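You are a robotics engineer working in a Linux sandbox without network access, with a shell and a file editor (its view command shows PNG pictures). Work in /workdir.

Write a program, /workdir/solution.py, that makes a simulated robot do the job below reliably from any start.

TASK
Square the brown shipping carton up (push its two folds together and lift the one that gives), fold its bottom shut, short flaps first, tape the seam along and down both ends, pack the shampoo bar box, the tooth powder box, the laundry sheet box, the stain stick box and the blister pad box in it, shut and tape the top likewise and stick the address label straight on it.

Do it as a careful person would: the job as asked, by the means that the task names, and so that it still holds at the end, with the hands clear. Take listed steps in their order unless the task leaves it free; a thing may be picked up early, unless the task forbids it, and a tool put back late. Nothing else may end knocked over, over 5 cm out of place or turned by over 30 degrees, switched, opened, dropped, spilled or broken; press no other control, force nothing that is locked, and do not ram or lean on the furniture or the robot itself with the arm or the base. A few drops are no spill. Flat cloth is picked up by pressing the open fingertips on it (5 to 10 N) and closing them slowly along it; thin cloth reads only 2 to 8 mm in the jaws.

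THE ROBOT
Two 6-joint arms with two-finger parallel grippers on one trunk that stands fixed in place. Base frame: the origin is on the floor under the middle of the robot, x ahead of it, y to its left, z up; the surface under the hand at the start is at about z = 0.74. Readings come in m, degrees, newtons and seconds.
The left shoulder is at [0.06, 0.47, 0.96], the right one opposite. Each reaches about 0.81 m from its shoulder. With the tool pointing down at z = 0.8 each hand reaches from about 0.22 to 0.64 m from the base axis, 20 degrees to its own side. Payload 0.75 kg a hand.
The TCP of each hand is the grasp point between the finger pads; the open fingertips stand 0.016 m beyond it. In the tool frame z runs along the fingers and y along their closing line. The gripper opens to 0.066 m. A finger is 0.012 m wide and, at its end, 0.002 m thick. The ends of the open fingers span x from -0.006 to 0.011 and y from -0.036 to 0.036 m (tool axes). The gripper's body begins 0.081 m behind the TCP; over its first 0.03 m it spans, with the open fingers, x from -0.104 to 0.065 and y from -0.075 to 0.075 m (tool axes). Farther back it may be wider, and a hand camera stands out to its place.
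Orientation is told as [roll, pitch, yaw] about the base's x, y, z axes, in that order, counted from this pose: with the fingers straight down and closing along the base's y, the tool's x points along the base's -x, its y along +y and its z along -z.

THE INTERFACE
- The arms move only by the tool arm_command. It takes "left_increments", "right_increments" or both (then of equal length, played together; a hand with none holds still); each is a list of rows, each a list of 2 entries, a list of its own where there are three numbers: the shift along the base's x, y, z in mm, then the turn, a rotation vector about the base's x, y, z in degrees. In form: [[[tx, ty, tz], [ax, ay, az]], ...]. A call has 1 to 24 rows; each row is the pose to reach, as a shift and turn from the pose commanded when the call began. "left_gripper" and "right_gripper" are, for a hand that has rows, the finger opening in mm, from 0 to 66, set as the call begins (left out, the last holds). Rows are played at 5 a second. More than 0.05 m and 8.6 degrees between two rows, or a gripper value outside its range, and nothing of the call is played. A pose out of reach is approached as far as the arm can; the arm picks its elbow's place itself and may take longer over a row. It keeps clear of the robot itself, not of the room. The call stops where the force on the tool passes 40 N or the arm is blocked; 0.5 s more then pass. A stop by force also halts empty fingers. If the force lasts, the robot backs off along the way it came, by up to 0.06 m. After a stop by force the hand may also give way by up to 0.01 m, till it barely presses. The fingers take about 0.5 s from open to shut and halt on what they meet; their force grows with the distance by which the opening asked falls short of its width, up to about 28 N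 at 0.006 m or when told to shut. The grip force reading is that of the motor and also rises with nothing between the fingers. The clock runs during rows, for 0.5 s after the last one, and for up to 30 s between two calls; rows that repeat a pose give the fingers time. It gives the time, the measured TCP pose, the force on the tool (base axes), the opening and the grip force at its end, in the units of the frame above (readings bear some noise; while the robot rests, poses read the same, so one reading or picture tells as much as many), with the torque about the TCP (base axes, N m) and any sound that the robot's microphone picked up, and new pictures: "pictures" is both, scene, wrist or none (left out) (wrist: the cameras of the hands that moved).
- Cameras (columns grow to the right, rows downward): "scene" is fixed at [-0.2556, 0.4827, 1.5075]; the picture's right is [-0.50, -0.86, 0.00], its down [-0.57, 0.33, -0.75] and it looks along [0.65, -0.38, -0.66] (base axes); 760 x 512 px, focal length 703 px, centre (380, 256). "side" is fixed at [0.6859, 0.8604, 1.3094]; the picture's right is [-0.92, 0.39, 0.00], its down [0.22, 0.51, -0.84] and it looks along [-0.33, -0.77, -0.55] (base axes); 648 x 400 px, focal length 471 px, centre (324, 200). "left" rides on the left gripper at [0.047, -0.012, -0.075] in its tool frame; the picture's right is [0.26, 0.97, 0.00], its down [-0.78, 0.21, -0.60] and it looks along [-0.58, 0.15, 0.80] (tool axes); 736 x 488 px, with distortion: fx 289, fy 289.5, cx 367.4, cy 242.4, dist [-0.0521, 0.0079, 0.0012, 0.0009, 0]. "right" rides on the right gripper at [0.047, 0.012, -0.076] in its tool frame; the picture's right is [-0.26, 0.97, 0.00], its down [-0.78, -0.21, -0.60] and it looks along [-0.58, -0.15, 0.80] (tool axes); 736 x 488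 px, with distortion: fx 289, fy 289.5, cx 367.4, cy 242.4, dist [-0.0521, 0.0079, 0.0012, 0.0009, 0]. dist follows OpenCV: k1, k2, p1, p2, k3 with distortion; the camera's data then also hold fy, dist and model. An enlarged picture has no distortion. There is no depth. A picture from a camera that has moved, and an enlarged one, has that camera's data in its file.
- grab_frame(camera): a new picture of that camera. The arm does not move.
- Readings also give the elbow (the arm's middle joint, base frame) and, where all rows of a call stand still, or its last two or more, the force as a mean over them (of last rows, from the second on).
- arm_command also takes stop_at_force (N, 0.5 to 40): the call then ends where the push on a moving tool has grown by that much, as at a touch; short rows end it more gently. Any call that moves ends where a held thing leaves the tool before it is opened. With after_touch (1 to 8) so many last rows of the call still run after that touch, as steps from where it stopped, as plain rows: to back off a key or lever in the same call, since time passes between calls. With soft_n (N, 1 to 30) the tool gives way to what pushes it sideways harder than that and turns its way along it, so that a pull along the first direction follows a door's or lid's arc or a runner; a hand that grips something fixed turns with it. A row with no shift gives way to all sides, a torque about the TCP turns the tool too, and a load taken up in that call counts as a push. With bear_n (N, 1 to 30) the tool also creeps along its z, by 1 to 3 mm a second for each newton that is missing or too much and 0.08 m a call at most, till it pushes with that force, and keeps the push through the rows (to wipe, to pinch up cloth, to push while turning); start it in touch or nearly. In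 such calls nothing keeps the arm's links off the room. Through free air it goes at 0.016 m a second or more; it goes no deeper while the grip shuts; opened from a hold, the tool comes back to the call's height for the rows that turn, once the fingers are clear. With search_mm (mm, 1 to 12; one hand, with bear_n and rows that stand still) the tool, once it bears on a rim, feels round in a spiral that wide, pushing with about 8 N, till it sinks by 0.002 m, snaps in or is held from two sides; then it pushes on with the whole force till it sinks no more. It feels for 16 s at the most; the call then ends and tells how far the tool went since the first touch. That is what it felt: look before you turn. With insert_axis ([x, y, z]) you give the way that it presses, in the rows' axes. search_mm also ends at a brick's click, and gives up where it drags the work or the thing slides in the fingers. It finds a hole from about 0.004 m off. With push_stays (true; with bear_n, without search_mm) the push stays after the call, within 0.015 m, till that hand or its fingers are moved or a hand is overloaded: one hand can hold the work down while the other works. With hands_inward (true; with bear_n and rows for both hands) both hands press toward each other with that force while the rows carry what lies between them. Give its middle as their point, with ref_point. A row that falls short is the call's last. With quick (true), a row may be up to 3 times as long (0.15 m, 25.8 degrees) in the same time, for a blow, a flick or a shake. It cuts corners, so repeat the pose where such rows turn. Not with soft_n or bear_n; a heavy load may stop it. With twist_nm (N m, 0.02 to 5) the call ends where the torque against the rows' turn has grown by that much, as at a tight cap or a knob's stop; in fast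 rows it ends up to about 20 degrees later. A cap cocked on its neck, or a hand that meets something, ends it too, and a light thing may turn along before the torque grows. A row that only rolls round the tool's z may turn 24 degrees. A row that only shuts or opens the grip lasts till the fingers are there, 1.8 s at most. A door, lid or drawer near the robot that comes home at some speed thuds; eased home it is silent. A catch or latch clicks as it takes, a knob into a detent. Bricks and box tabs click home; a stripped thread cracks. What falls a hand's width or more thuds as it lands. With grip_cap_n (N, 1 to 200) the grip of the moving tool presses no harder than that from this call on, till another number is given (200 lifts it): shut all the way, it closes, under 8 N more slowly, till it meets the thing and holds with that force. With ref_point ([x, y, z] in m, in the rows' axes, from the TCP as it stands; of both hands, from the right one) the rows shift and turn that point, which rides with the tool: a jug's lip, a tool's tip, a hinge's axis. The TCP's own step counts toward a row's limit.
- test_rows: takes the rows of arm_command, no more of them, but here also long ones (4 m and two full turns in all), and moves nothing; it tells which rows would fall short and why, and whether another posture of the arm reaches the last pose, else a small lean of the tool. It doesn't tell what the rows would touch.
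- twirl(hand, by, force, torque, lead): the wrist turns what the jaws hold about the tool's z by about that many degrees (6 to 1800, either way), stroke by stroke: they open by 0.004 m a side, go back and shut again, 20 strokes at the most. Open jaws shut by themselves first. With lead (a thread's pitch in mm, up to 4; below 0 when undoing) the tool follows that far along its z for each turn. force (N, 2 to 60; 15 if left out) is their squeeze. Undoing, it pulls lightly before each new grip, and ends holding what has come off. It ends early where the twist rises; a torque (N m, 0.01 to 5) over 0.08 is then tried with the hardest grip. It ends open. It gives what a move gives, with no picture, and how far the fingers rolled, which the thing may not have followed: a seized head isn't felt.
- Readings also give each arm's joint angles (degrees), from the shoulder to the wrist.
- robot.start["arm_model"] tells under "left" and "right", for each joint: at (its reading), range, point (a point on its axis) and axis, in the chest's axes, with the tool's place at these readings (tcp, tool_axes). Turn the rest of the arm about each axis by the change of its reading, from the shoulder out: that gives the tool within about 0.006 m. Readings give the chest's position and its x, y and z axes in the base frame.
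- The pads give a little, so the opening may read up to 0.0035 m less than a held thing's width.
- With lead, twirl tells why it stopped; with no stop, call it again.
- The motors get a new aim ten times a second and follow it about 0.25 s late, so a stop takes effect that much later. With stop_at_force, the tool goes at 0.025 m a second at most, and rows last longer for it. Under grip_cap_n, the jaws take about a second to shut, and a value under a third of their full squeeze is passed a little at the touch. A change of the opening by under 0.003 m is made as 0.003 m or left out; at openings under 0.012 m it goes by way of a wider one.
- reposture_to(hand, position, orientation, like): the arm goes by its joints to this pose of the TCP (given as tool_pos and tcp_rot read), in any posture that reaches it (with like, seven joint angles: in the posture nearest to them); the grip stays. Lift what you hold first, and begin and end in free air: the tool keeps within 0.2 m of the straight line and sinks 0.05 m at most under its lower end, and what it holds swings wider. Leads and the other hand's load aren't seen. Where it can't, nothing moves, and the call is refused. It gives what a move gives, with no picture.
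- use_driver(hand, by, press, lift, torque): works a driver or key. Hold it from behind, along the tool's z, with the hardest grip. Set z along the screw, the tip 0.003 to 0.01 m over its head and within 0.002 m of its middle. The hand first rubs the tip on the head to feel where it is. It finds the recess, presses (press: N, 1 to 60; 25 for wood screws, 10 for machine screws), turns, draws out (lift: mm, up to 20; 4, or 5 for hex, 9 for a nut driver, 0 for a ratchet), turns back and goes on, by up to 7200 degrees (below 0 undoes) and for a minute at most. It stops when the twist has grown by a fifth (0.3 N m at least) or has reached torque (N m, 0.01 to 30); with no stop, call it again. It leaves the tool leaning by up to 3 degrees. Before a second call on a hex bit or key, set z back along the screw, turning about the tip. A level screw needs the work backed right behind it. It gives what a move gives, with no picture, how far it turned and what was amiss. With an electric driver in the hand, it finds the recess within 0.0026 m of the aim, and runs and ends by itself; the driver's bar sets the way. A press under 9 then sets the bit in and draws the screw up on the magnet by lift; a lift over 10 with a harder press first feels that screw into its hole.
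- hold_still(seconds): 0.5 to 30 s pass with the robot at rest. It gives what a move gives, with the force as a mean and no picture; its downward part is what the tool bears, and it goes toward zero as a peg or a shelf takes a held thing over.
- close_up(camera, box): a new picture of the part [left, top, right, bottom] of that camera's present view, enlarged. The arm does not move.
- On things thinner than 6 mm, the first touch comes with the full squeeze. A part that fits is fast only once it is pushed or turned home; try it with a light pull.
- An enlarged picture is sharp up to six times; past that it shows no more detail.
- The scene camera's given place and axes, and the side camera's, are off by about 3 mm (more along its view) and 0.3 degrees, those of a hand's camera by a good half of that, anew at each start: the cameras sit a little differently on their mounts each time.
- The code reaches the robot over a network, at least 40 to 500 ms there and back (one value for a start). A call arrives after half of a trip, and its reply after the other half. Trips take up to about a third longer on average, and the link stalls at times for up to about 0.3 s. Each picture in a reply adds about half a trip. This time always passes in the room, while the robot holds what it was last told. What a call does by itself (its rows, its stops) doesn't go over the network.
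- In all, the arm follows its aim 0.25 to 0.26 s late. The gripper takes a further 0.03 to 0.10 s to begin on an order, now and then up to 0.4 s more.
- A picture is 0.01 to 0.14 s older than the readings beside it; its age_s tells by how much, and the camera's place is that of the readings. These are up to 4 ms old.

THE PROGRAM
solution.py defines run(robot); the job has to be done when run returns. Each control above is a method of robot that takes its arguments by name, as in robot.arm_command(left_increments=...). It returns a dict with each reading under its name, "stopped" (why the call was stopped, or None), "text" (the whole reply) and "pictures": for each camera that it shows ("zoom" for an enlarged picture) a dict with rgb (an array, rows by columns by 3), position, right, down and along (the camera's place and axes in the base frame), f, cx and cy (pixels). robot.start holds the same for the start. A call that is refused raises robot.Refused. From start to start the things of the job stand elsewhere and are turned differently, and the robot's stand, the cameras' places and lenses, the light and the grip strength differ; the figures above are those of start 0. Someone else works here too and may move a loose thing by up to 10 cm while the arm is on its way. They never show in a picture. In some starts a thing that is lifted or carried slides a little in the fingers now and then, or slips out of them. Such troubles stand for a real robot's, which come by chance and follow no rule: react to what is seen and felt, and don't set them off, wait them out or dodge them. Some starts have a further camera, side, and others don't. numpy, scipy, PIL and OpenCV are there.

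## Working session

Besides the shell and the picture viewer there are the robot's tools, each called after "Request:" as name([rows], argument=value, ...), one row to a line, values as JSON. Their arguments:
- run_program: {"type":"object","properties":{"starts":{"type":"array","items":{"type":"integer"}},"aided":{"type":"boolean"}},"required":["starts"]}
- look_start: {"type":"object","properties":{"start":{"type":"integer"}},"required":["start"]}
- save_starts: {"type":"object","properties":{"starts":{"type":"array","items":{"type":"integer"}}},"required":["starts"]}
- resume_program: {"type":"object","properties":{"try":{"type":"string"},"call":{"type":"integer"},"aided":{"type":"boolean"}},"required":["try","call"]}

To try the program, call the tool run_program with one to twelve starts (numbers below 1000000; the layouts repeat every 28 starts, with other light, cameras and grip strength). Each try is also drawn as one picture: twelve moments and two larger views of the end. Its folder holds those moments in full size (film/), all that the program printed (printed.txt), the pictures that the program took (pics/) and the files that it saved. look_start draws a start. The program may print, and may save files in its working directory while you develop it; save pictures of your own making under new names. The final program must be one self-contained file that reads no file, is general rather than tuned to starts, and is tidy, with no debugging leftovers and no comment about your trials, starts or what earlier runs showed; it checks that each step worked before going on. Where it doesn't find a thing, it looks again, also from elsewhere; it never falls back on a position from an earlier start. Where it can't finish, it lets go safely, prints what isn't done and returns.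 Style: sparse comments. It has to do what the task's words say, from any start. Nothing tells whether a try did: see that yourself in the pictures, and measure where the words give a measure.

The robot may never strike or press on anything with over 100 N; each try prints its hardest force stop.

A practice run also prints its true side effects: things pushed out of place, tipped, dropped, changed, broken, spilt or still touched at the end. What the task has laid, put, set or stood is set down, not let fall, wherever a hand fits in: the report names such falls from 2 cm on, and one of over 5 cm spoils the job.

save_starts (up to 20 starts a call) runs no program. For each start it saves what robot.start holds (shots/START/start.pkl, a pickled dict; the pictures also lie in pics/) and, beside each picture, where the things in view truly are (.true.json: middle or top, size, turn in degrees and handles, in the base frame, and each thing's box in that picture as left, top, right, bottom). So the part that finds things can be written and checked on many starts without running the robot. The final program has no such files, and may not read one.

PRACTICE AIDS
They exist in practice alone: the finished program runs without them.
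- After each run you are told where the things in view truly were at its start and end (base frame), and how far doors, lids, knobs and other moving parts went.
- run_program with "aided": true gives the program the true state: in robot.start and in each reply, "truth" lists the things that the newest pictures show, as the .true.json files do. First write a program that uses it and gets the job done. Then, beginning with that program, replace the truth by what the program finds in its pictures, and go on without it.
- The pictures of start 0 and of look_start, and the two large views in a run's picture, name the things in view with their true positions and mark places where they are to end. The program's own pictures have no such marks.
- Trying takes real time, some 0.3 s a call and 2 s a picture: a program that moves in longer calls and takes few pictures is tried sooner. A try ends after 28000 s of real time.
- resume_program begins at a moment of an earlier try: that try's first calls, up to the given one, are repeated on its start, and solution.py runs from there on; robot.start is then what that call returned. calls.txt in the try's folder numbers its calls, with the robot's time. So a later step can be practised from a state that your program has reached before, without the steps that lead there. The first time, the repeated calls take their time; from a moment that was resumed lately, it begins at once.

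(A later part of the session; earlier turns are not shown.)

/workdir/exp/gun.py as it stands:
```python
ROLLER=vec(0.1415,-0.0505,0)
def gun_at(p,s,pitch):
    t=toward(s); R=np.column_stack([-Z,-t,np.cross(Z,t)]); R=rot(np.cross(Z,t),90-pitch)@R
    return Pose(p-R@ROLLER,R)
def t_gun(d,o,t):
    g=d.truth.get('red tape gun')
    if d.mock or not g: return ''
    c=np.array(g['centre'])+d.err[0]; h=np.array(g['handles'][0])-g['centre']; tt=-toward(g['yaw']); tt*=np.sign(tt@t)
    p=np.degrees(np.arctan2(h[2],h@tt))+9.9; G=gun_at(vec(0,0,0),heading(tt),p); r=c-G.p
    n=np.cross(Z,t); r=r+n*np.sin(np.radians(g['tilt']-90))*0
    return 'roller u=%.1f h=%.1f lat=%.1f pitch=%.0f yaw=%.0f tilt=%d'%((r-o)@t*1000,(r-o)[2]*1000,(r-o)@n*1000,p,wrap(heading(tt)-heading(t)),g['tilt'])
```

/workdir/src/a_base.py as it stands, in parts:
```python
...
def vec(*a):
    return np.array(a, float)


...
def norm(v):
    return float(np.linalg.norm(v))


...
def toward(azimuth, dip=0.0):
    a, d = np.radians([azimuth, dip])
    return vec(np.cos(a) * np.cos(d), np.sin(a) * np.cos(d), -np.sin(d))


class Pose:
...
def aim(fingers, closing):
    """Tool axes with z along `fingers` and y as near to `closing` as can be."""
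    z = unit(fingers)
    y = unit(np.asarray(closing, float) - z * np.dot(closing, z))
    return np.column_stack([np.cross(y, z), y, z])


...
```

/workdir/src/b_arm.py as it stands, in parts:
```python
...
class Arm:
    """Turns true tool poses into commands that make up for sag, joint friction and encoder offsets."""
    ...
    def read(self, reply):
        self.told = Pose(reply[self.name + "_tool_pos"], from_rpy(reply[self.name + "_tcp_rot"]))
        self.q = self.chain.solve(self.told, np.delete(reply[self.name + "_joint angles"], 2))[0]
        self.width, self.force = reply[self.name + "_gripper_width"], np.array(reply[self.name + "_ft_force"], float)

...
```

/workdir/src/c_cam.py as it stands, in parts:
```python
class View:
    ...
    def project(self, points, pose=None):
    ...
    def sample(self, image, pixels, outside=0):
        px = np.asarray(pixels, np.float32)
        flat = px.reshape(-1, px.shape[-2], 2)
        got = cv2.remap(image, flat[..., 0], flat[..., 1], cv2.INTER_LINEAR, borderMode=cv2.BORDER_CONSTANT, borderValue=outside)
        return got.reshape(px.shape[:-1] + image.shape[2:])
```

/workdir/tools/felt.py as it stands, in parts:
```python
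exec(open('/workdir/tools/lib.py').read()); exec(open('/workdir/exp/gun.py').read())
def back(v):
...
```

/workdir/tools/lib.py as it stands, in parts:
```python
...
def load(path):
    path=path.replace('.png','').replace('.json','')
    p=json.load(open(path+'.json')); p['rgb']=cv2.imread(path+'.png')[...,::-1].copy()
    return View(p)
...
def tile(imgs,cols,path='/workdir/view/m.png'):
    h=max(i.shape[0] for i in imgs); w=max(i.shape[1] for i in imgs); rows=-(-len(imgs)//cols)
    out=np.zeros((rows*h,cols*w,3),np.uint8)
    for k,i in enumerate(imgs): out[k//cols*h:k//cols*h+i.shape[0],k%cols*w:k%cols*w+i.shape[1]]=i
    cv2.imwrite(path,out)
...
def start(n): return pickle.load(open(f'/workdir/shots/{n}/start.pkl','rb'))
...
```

View /workdir/view/m.png

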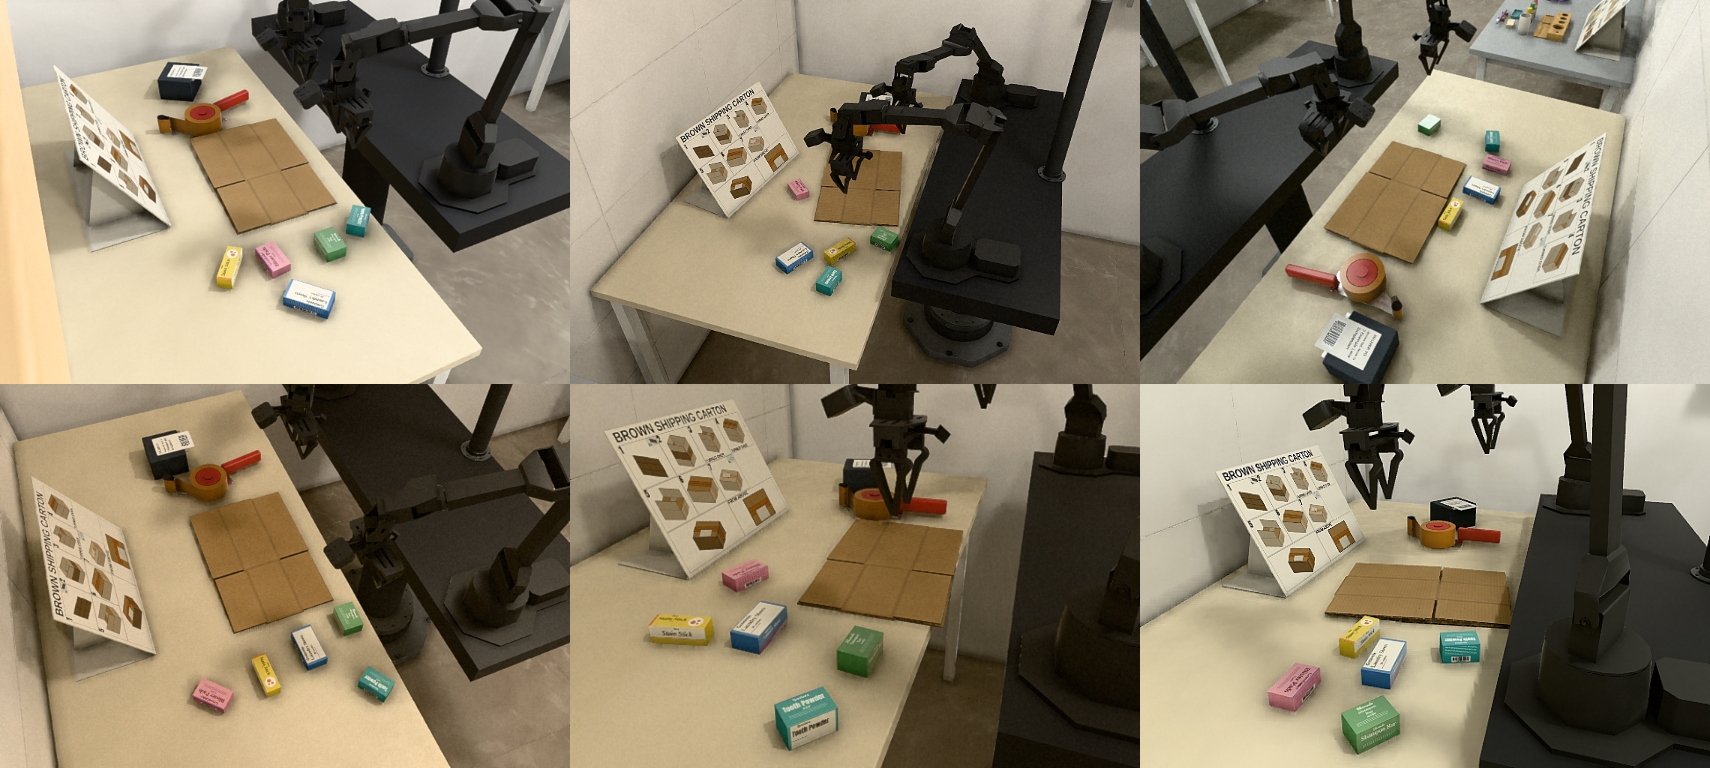

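```bash
cd /workdir && cat > tools/d_tape.py <<'EOF'
exec(open('/workdir/tools/lib.py').read()); exec(open('/workdir/exp/gun.py').read())
ch=Arm('right',start(0)).chain
g=Pose([-0.075,-0.019,-0.003],aim(vec(np.cos(np.radians(31)),0,-np.sin(np.radians(31))),-Y))
def reach(x,y,s,top,keys):
    t=toward(s); o=vec(x,y,top)-0.1235*t
    return [norm((gun_at(o+u*t+h*Z,s,p)@g)@vec(0,0,-0.2)-ch.shoulder) for u,h,p in keys]
K=[(-0.025,-0.05,93),(-0.012,0,93),(0.12,0.012,45),(0.247,0.012,33),(0.259,-0.05,28)]
for top in(0.93,0.848):
    print('top',top)
    for x in(0.34,0.38,0.42,0.46):
        out=[]
        for y in(-0.25,-0.2,-0.15,-0.1,-0.05,0,0.05):
            b=min((max(reach(x,y,s,top,K)),s) for s in range(90,200,5)); out.append('%.2f:%.3f@%d'%(y,*b))
        print(x,'  '.join(out))
EOF
python tools/d_tape.py; python - <<'EOF'
exec(open('/workdir/tools/lib.py').read())
ims=[]
for n in range(28):
    best=None; xs=np.arange(0.1,0.9,0.005); ys=np.arange(0.75,-0.75,-0.005)
    G=np.stack([*np.meshgrid(xs[::-1],ys,indexing='ij'),np.full((len(xs),len(ys)),0.74)],-1)
    a=[]
    for c in('scene','side'):
        v=load(f'/workdir/shots/{n}/pics/000_{c}.png'); a.append(v.sample(v.rgb,v.project(G)))
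    im=np.where((a[0].sum(2)>=a[1].sum(2)*0.75)[...,None],a[0],a[1])[...,::-1].copy()
    for x in(0.2,0.3,0.7): im[int((0.895-x)/0.005),::3]=(0,0,255)
    im[::3,150]=(0,0,255)
    cv2.putText(im,str(n),(2,14),0,0.5,(0,255,255),1); ims.append(im)
tile(ims,6)
EOF
```

```text
top 0.93
0.34 -0.25:0.506@140  -0.20:0.524@145  -0.15:0.548@150  -0.10:0.564@150  -0.05:0.596@155  0.00:0.622@155  0.05:0.660@160
0.38 -0.25:0.522@135  -0.20:0.540@140  -0.15:0.563@145  -0.10:0.586@145  -0.05:0.609@150  0.00:0.646@155  0.05:0.670@155
0.42 -0.25:0.538@130  -0.20:0.556@135  -0.15:0.578@140  -0.10:0.606@145  -0.05:0.628@145  0.00:0.658@150  0.05:0.688@150
0.46 -0.25:0.565@125  -0.20:0.581@130  -0.15:0.597@135  -0.10:0.621@140  -0.05:0.653@145  0.00:0.673@145  0.05:0.710@150
top 0.848
0.34 -0.25:0.465@140  -0.20:0.482@145  -0.15:0.498@150  -0.10:0.530@155  -0.05:0.558@155  0.00:0.592@160  0.05:0.619@160
0.38 -0.25:0.485@140  -0.20:0.503@140  -0.15:0.519@145  -0.10:0.546@150  -0.05:0.581@155  0.00:0.604@155  0.05:0.643@155
0.42 -0.25:0.503@135  -0.20:0.523@140  -0.15:0.546@140  -0.10:0.562@145  -0.05:0.596@150  0.00:0.623@150  0.05:0.660@155
0.46 -0.25:0.522@130  -0.20:0.541@135  -0.15:0.565@140  -0.10:0.593@140  -0.05:0.612@145  0.00:0.649@150  0.05:0.673@150
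```

View /workdir/view/m.png

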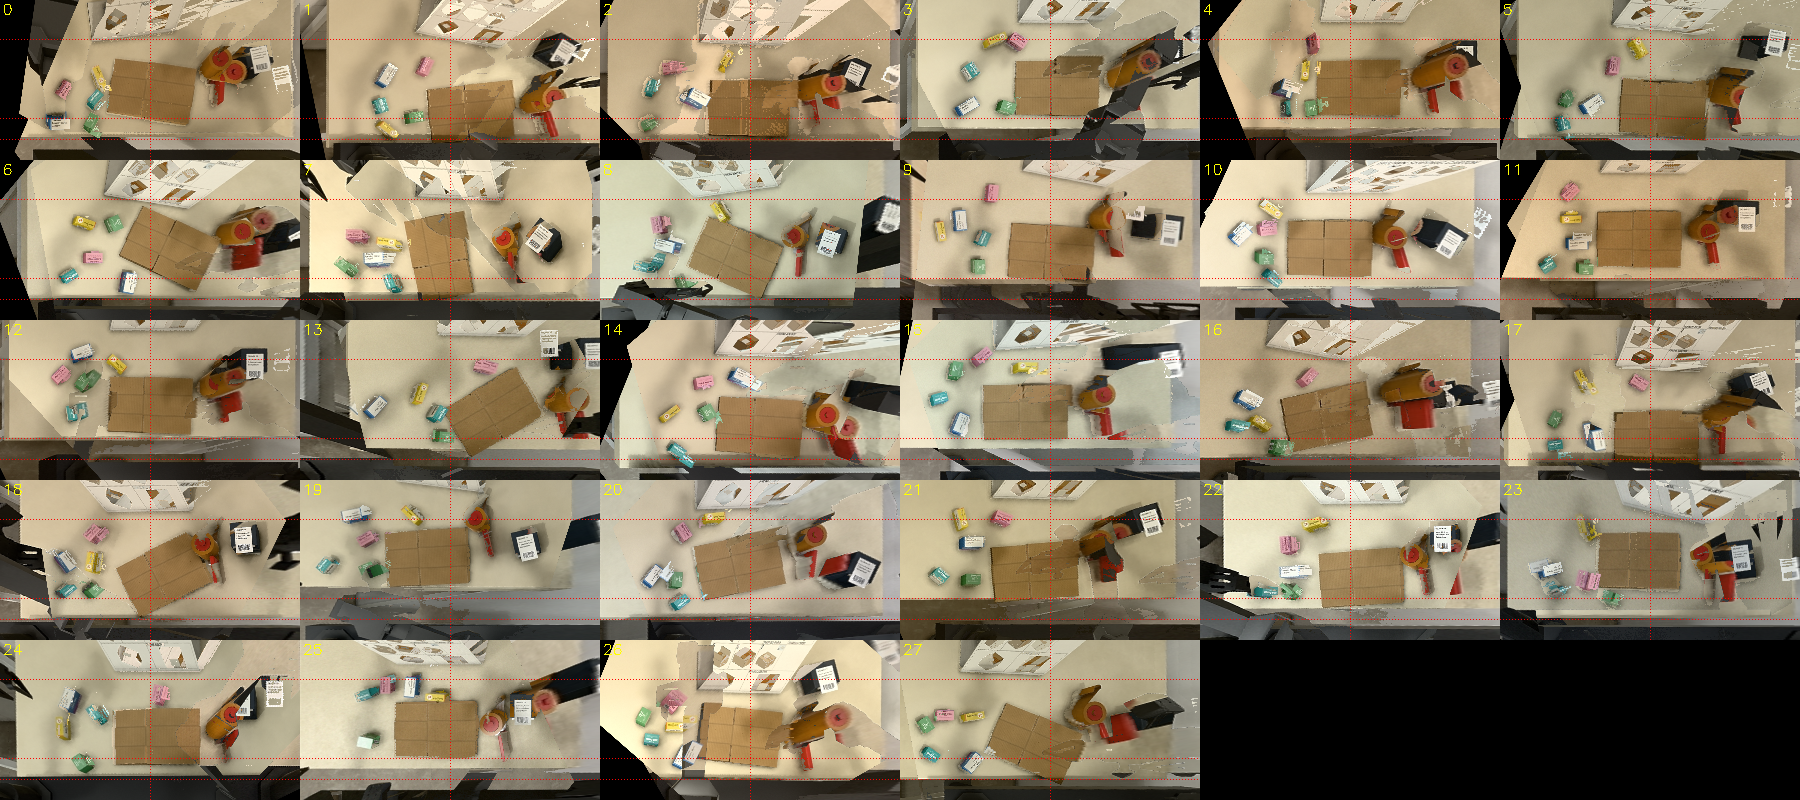

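```bash
cd /workdir; ls; wc -l src/*.py exp/*.py; ls runs | tail -20
```

```text
__pycache__
build.sh
exp
old
pics
runs
shots
solution.py
src
start0
tools
view
   89 src/a_base.py
  131 src/b_arm.py
   39 src/c_cam.py
  109 src/d_robot.py
   42 src/e_fit.py
   29 src/f_carton.py
   50 src/g_calib.py
   15 src/h_job.py
   85 src/i_square.py
  125 exp/dev.py
   17 exp/e1.py
   75 exp/e10.py
   50 exp/e11.py
   27 exp/e12.py
   47 exp/e13.py
   27 exp/e14.py
   21 exp/e15.py
   46 exp/e16.py
   25 exp/e17.py
   22 exp/e18.py
   32 exp/e19.py
   22 exp/e2.py
   48 exp/e3.py
   40 exp/e4.py
   60 exp/e5.py
   58 exp/e6.py
   57 exp/e7.py
   59 exp/e8.py
   10 exp/e8a.py
   36 exp/e9.py
   31 exp/geo.py
   11 exp/gun.py
    1 exp/state.py
 1536 total
021_start12
021_start2
021_start22
021_start23
021_start26
021_start5
021_start9
022_start12
022_start22
022_start9
023_start9
024_start9
025_start9
026_start9
027_start9
028_start9
029_start9
030_start9
031_start9
032_start9
```

```bash
cd /workdir; cat src/a_base.py src/b_arm.py src/c_cam.py src/d_robot.py
```

```text
import numpy as np
import cv2
from scipy.optimize import least_squares, minimize
from scipy.spatial.transform import Rotation

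X, Y, Z = np.eye(3)
TOOL0 = np.diag([-1.0, 1.0, -1.0])
HANDS = ("left", "right")


def vec(*a):
    return np.array(a, float)


def unit(v):
    v = np.asarray(v, float)
    return v / (np.linalg.norm(v) + 1e-12)


def norm(v):
    return float(np.linalg.norm(v))


def rot(axis, degrees):
    return from_rotvec(unit(axis) * degrees)


def rotvec(R):
    return Rotation.from_matrix(R).as_rotvec(degrees=True)


def from_rotvec(v):
    return cv2.Rodrigues(np.radians(np.array(v, float)))[0]


def wrap(a, period=360.0):
    return (a + period / 2) % period - period / 2


def heading(v):
    return float(np.degrees(np.arctan2(v[1], v[0])))


def toward(azimuth, dip=0.0):
    a, d = np.radians([azimuth, dip])
    return vec(np.cos(a) * np.cos(d), np.sin(a) * np.cos(d), -np.sin(d))


class Pose:
    def __init__(self, p, R=None):
        self.p = np.array(p, float)
        self.R = np.eye(3) if R is None else np.array(R, float)

    def __matmul__(self, o):
        if isinstance(o, Pose):
            return Pose(self.p + self.R @ o.p, self.R @ o.R)
        return np.asarray(o, float) @ self.R.T + self.p

    def inv(self):
        return Pose(-self.R.T @ self.p, self.R.T)

    def moved(self, d):
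        return Pose(self.p + d, self.R)

    def turned(self, axis, degrees, about=None):
        R = rot(axis, degrees)
        c = self.p if about is None else np.asarray(about, float)
        return Pose(c + R @ (self.p - c), R @ self.R)

    def blend(self, o, s):
        return Pose(self.p + s * (o.p - self.p), from_rotvec(s * rotvec(o.R @ self.R.T)) @ self.R)

    def gap(self, o):
        return norm(o.p - self.p), norm(rotvec(o.R @ self.R.T))


def aim(fingers, closing):
    """Tool axes with z along `fingers` and y as near to `closing` as can be."""
    z = unit(fingers)
    y = unit(np.asarray(closing, float) - z * np.dot(closing, z))
    return np.column_stack([np.cross(y, z), y, z])


def from_rpy(rpy):
    return Rotation.from_euler("xyz", rpy, degrees=True).as_matrix() @ TOOL0


def to_rpy(R):
    return Rotation.from_matrix(R @ TOOL0).as_euler("xyz", degrees=True)
class Chain:
    """One arm's kinematics, taken from the robot's own description."""

    def __init__(self, model, chest):
        keep = [0, 1, 3, 4, 5, 6]
        self.at = np.array(model["at"])[keep]
        self.range = np.array(model["range"])[keep]
        self.point = np.array(model["point"])[keep] + chest
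        self.axis = np.array([unit(a) for a in np.array(model["axis"])[keep]])
        self.tool = Pose(np.array(model["tcp"]) + chest, Rotation.from_matrix(np.array(model["tool_axes"]).T).as_matrix())
        self.shoulder, elbow, wrist = self.point[1], self.point[2], self.point[4]
        self.upper, self.fore, self.hand = norm(elbow - self.shoulder), norm(wrist - elbow), norm(self.tool.p - wrist)
        self.side = self.axis[0][2]
        self.crank = np.degrees(np.arccos((elbow - self.shoulder)[2] / self.upper))
        self.crank *= np.sign(np.dot(elbow - self.shoulder, toward(self.side * self.at[0])))
        self.crank -= self.at[1]

    def solve(self, pose, near=None):
        """Joint angles for a tool pose and their margin to the limits (degrees; below 0: out of reach)."""
        w = pose.p - self.hand * pose.R[:, 2] - self.shoulder
        azimuth, d = heading(w), norm(w)
        c = (d * d - self.upper ** 2 - self.fore ** 2) / (2 * self.upper * self.fore)
        bend = np.degrees(np.arccos(np.clip(c, -1, 1)))
        lean = np.degrees(np.arctan2(np.hypot(w[0], w[1]), w[2]))
        lean -= np.degrees(np.arctan2(self.fore * np.sin(np.radians(bend)), self.upper + self.fore * np.cos(np.radians(bend))))
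        local = (rot(Z, azimuth) @ rot(Y, lean + bend)).T @ pose.R
        b = np.degrees(np.arccos(np.clip(local[2, 2], -1, 1)))
        a = heading(local[:, 2])
        best = None
        for roll, pitch in ((a, b), (wrap(a + 180), -b)):
            spin = heading(((rot(Z, roll) @ rot(Y, pitch)).T @ local)[:, 0])
            q = vec(self.side * azimuth, lean - self.crank, bend + self.crank, self.side * roll, pitch, self.side * spin)
            if near is not None:
                q[[3, 5]] = near[[3, 5]] + wrap(q[[3, 5]] - near[[3, 5]])
            cost = -pitch if near is None else np.abs(q - near)[3:].sum()
            if best is None or cost < best[0]:
                best = cost, q
        q = best[1]
        margin = min((q - self.range[:, 0]).min(), (self.range[:, 1] - q).min(), (self.upper + self.fore - d) * 1000)
        return q, margin

    def links(self, q):
        """A point and the axis of each joint, and the tool pose."""
        p, R, points, axes = vec(0, 0, 0), np.eye(3), [], []
        for k in range(6):
            points.append(p + R @ self.point[k])
            axes.append(R @ self.axis[k])
            R = R @ rot(self.axis[k], q[k] - self.at[k])
            p = points[k] - R @ self.point[k]
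        return np.array(points), np.array(axes), Pose(p, R) @ self.tool

    def forward(self, q):
        return self.links(q)[2]

    def jacobian(self, q):
        points, axes, tool = self.links(q)
        return np.vstack([np.cross(axes, tool.p - points).T, axes.T])

    def torques(self, q, loads=()):
        """Joint torques of the arm's own weight and of loads (force, place in the tool frame)."""
        points, axes, tool = self.links(q)
        forces = [(1, -7.8 * Z, (points[1] + points[2]) / 2), (2, -8.8 * Z, (points[2] + points[4]) / 2), (5, -7.8 * Z, tool @ vec(0, 0, -0.1))]
        forces += [(5, f, tool @ p) for f, p in loads]
        return sum((np.cross(p - points, f) * axes).sum(1) * (np.arange(6) <= last) for last, f, p in forces)


class Arm:
    """Turns true tool poses into commands that make up for sag, joint friction and encoder offsets."""

    FRICTION = vec(0.15, 0.22, 0.33, 0.22, 0.18, 0.14)
    LOADED_FRICTION = vec(0, 0.08, 0.02, 0, 0, 0)
    SAG = vec(0.85, 0.15, 0.14, 0.62, 0.35, 1.0)
    FLEX = vec(0, 0.03, 0.1, 0.5, 0.1, 0)

    def __init__(self, name, start):
        self.name = name
        self.chain = Chain(start["arm_model"][name], np.array(start["chest position"], float))
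        self.offset, self.drift, self.bias, self.way = np.zeros((4, 6))
        self.lens = Pose(vec(0, 0, 0))
        self.load, self.push, self.point = [], vec(0, 0, 0), vec(0, 0, 0.016)
        self.read(start)
        self.resume()

    def read(self, reply):
        self.told = Pose(reply[self.name + "_tool_pos"], from_rpy(reply[self.name + "_tcp_rot"]))
        self.q = self.chain.solve(self.told, np.delete(reply[self.name + "_joint angles"], 2))[0]
        self.width, self.force = reply[self.name + "_gripper_width"], np.array(reply[self.name + "_ft_force"], float)

    def strain(self, q):
        return self.chain.torques(q, self.load + [(-self.push, self.point)])

    def true_joints(self, q):
        return q + self.offset + self.FLEX * self.strain(q)

    @property
    def pose(self):
        return self.chain.forward(self.true_joints(self.q))

    def let_be(self):
        """Take the place where the tool stands as its goal."""
        self.goal, self.aim = self.pose, self.q.copy()

    def resume(self):
        """Start anew from the command that holds the arm where it is."""
        self.let_be()
        self.sent = self.chain.forward(self.q - self.SAG * self.strain(self.q) - self.drift)

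    def command(self, pose):
        q = self.chain.solve(pose, self.aim + self.offset)[0] - self.offset
        weight = self.strain(q)
        q -= self.FLEX * weight
        step = q - self.aim
        self.way = np.clip(self.way + step / 0.04, -1, 1)
        self.bias *= np.exp(-np.abs(step).max() / 40)
        self.goal, self.aim = pose, q
        band = self.FRICTION + self.LOADED_FRICTION * np.abs(weight)
        return self.chain.forward(q - self.SAG * weight + band * self.way - self.drift - self.bias)

    def learn(self):
        """Put what the free arm is off by down to the model."""
        off = np.clip(self.q - self.aim, -1, 1)
        self.drift, self.bias = np.clip(self.drift + 0.35 * off, -1, 1), np.clip(self.bias + 0.65 * off, -1, 1)
        self.aim = self.q.copy()

    @property
    def tip(self):
        return self.pose @ self.point

    @property
    def lag(self):
        return self.goal.p - self.pose.p
class View:
    """A picture with its camera."""

    def __init__(self, picture):
        self.rgb = np.asarray(picture["rgb"])
        self.pose = Pose(picture["position"], np.column_stack([picture[k] for k in ("right", "down", "along")]))
        self.pose.R = Rotation.from_matrix(self.pose.R).as_matrix()
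        self.f = vec(picture["f"], picture.get("fy", picture["f"]))
        self.c = vec(picture["cx"], picture["cy"])
        self.dist = np.array(picture.get("dist", np.zeros(5)), float)
        self.size = vec(self.rgb.shape[1], self.rgb.shape[0])
        self.arm = None

    def project(self, points, pose=None):
        pose = pose or self.pose
        p = (np.asarray(points, float) - pose.p) @ pose.R
        depth = np.maximum(p[..., 2], 1e-3)
        x, y = np.clip(p[..., 0] / depth, -2.2, 2.2), np.clip(p[..., 1] / depth, -2.2, 2.2)
        k1, k2, p1, p2, k3 = self.dist
        r = x * x + y * y
        g = 1 + r * (k1 + r * (k2 + r * k3))
        u = x * g + 2 * p1 * x * y + p2 * (r + 2 * x * x)
        v = y * g + 2 * p2 * x * y + p1 * (r + 2 * y * y)
        return np.stack([u, v], -1) * self.f + self.c

    def rays(self, pixels):
        K = np.array([[self.f[0], 0, self.c[0]], [0, self.f[1], self.c[1]], [0, 0, 1]])
        n = cv2.undistortPoints(np.array(pixels, float).reshape(-1, 1, 2), K, self.dist)[:, 0]
        return np.column_stack([n, np.ones(len(n))]) @ self.pose.R.T

    def on_level(self, pixels, z):
        d = self.rays(pixels)
        return self.pose.p + d * ((z - self.pose.p[2]) / d[:, 2])[:, None]

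    def sample(self, image, pixels, outside=0):
        px = np.asarray(pixels, np.float32)
        flat = px.reshape(-1, px.shape[-2], 2)
        got = cv2.remap(image, flat[..., 0], flat[..., 1], cv2.INTER_LINEAR, borderMode=cv2.BORDER_CONSTANT, borderValue=outside)
        return got.reshape(px.shape[:-1] + image.shape[2:])
class Trouble(Exception):
    """A step did not work."""


class Machine:
    """Both arms and the cameras."""

    def __init__(self, robot):
        self.robot = robot
        self.left, self.right = (Arm(name, robot.start) for name in HANDS)
        self.arms = {"left": self.left, "right": self.right}
        self.fixed = {name: View(p) for name, p in robot.start["pictures"].items() if name in ("scene", "side")}
        self.stopped = None

    def take(self, reply):
        for arm in self.arms.values():
            arm.read(reply)
        self.stopped = reply.get("stopped") or ("out of reach" if "out of reach" in reply["text"] else None)
        return reply

    def move(self, left=None, right=None, speed=0.15, turn=37.0, grip=None, push=None, rest=0, ease=True, **options):
        """Take the hands along their poses, leg by leg in step (m/s, degrees/s). By hand: grip in mm, push in N at the end."""
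        grip = dict(grip or {})
        push = {name: (self.arms[name].push, np.zeros(3) + force) for name, force in (push or {}).items()}
        paths = {name: [] for name in [*grip, *push]}
        paths.update({name: [p] if isinstance(p, Pose) else list(p) for name, p in zip(HANDS, (left, right)) if p is not None})
        legs = max(1, *map(len, paths.values()))
        for name, path in paths.items():
            path.insert(0, self.arms[name].goal)
            path += [path[-1]] * (legs + 1 - len(path))
        gaps = np.array([[path[k].gap(path[k + 1]) for k in range(legs)] for path in paths.values()])
        marks = np.r_[0, np.cumsum((gaps / (0.2 * vec(speed, turn))).max((0, 2)) + 1e-6)]
        marks *= max([1] + [norm(b - a) / 3 / marks[-1] for a, b in push.values()])
        tail = min(0.25 * marks[-1], 0.3) if ease and marks[-1] > 0.5 else 0
        times = np.linspace(0, marks[-1] - tail, int(np.ceil(marks[-1] - tail - 1e-3)) + 1)[1:].tolist()
        times += [marks[-1]] * (rest + (tail > 0 or not times))
        places = np.interp(times, marks, np.arange(legs + 1))
        arms = [self.arms[name] for name in paths]
        rows = [[arm.sent for arm in arms]]
        for s in places:
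            k = min(int(s), legs - 1)
            for name, (old, new) in push.items():
                self.arms[name].push = old + (new - old) * np.interp(s, np.arange(legs + 1), marks) / marks[-1]
            last, row = rows[-1], [arm.command(paths[arm.name][k].blend(paths[arm.name][k + 1], s - k)) for arm in arms]
            parts = int(max((a.gap(b) / vec(0.048, 8.4)).max() for a, b in zip(last, row))) + 1
            rows += [[a.blend(b, (n + 1) / parts) for a, b in zip(last, row)] for n in range(parts)]
        for first in range(1, len(rows), 24):
            call = dict(options)
            for arm, poses in zip(arms, zip(*rows[first:first + 24])):
                call[arm.name + "_increments"] = [[(1000 * (p.p - arm.sent.p)).tolist(), rotvec(p.R @ arm.sent.R.T).tolist()] for p in poses]
                arm.sent = poses[-1]
                if arm.name in grip:
                    call[arm.name + "_gripper"] = float(grip.pop(arm.name))
            self.take(self.robot.arm_command(**call))
            if self.stopped:
                for arm in arms:
                    arm.push = vec(0, 0, 0)
                    arm.resume()
                return False
        return True

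    def settle(self, *arms, within=0.0008, tries=2):
        """Bring free hands exactly to their goals."""
        for _ in range(tries):
            off = [arm for arm in arms if norm(arm.lag) > within]
            if not off:
                break
            for arm in off:
                arm.learn()
            self.move(**{arm.name: arm.goal for arm in off})

    def feel(self, *arms, way=-Z, first=0.006, reach=0.02, step=0.003):
        """Step the hands on until each is held up. Gives how far each got, or None where it met nothing."""
        start = {arm: (arm.goal, arm.tip) for arm in arms}
        got = dict.fromkeys(arms)
        for far in np.arange(first, reach + step / 2, step):
            free = [arm for arm in arms if got[arm] is None]
            if free:
                whole = self.move(**{arm.name: start[arm][0].moved(far * way) for arm in free}, speed=0.025)
                for arm in free:
                    gone = (arm.tip - start[arm][1]) @ way
                    if far - gone > 0.0025 or not whole:
                        got[arm] = gone
        return [got[arm] for arm in arms]

    def swing(self, left=None, right=None, **options):
        """Go through free air by the joints. A goal is a pose or joint angles."""
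        paths = {}
        for name, goal in zip(HANDS, (left, right)):
            if goal is not None:
                arm = self.arms[name]
                here = arm.chain.solve(arm.goal, arm.aim + arm.offset)[0]
                there = arm.chain.solve(goal)[0] if isinstance(goal, Pose) else goal
                paths[name] = [arm.chain.forward(here + s * (there - here)) for s in np.linspace(0, 1, 25)[1:]]
        return self.move(**paths, **{"speed": 0.2, **options})

    def reposture(self, arm, pose, joints=None):
        q = (arm.chain.solve(pose)[0] if joints is None else joints) - arm.offset
        q -= (arm.SAG + arm.FLEX) * arm.strain(q)
        sent = arm.chain.forward(q)
        self.take(self.robot.reposture_to(hand=arm.name, position=sent.p.tolist(), orientation=to_rpy(sent.R).tolist(), like=np.insert(q, 2, 0).tolist()))
        arm.sent = sent
        arm.let_be()

    def hand_view(self, arm):
        view = View(self.robot.grab_frame(camera=arm.name)["pictures"][arm.name])
        view.arm, view.q, view.mount = arm, arm.q.copy(), arm.told.inv() @ view.pose
        view.pose = arm.pose @ view.mount @ arm.lens
        return view
```

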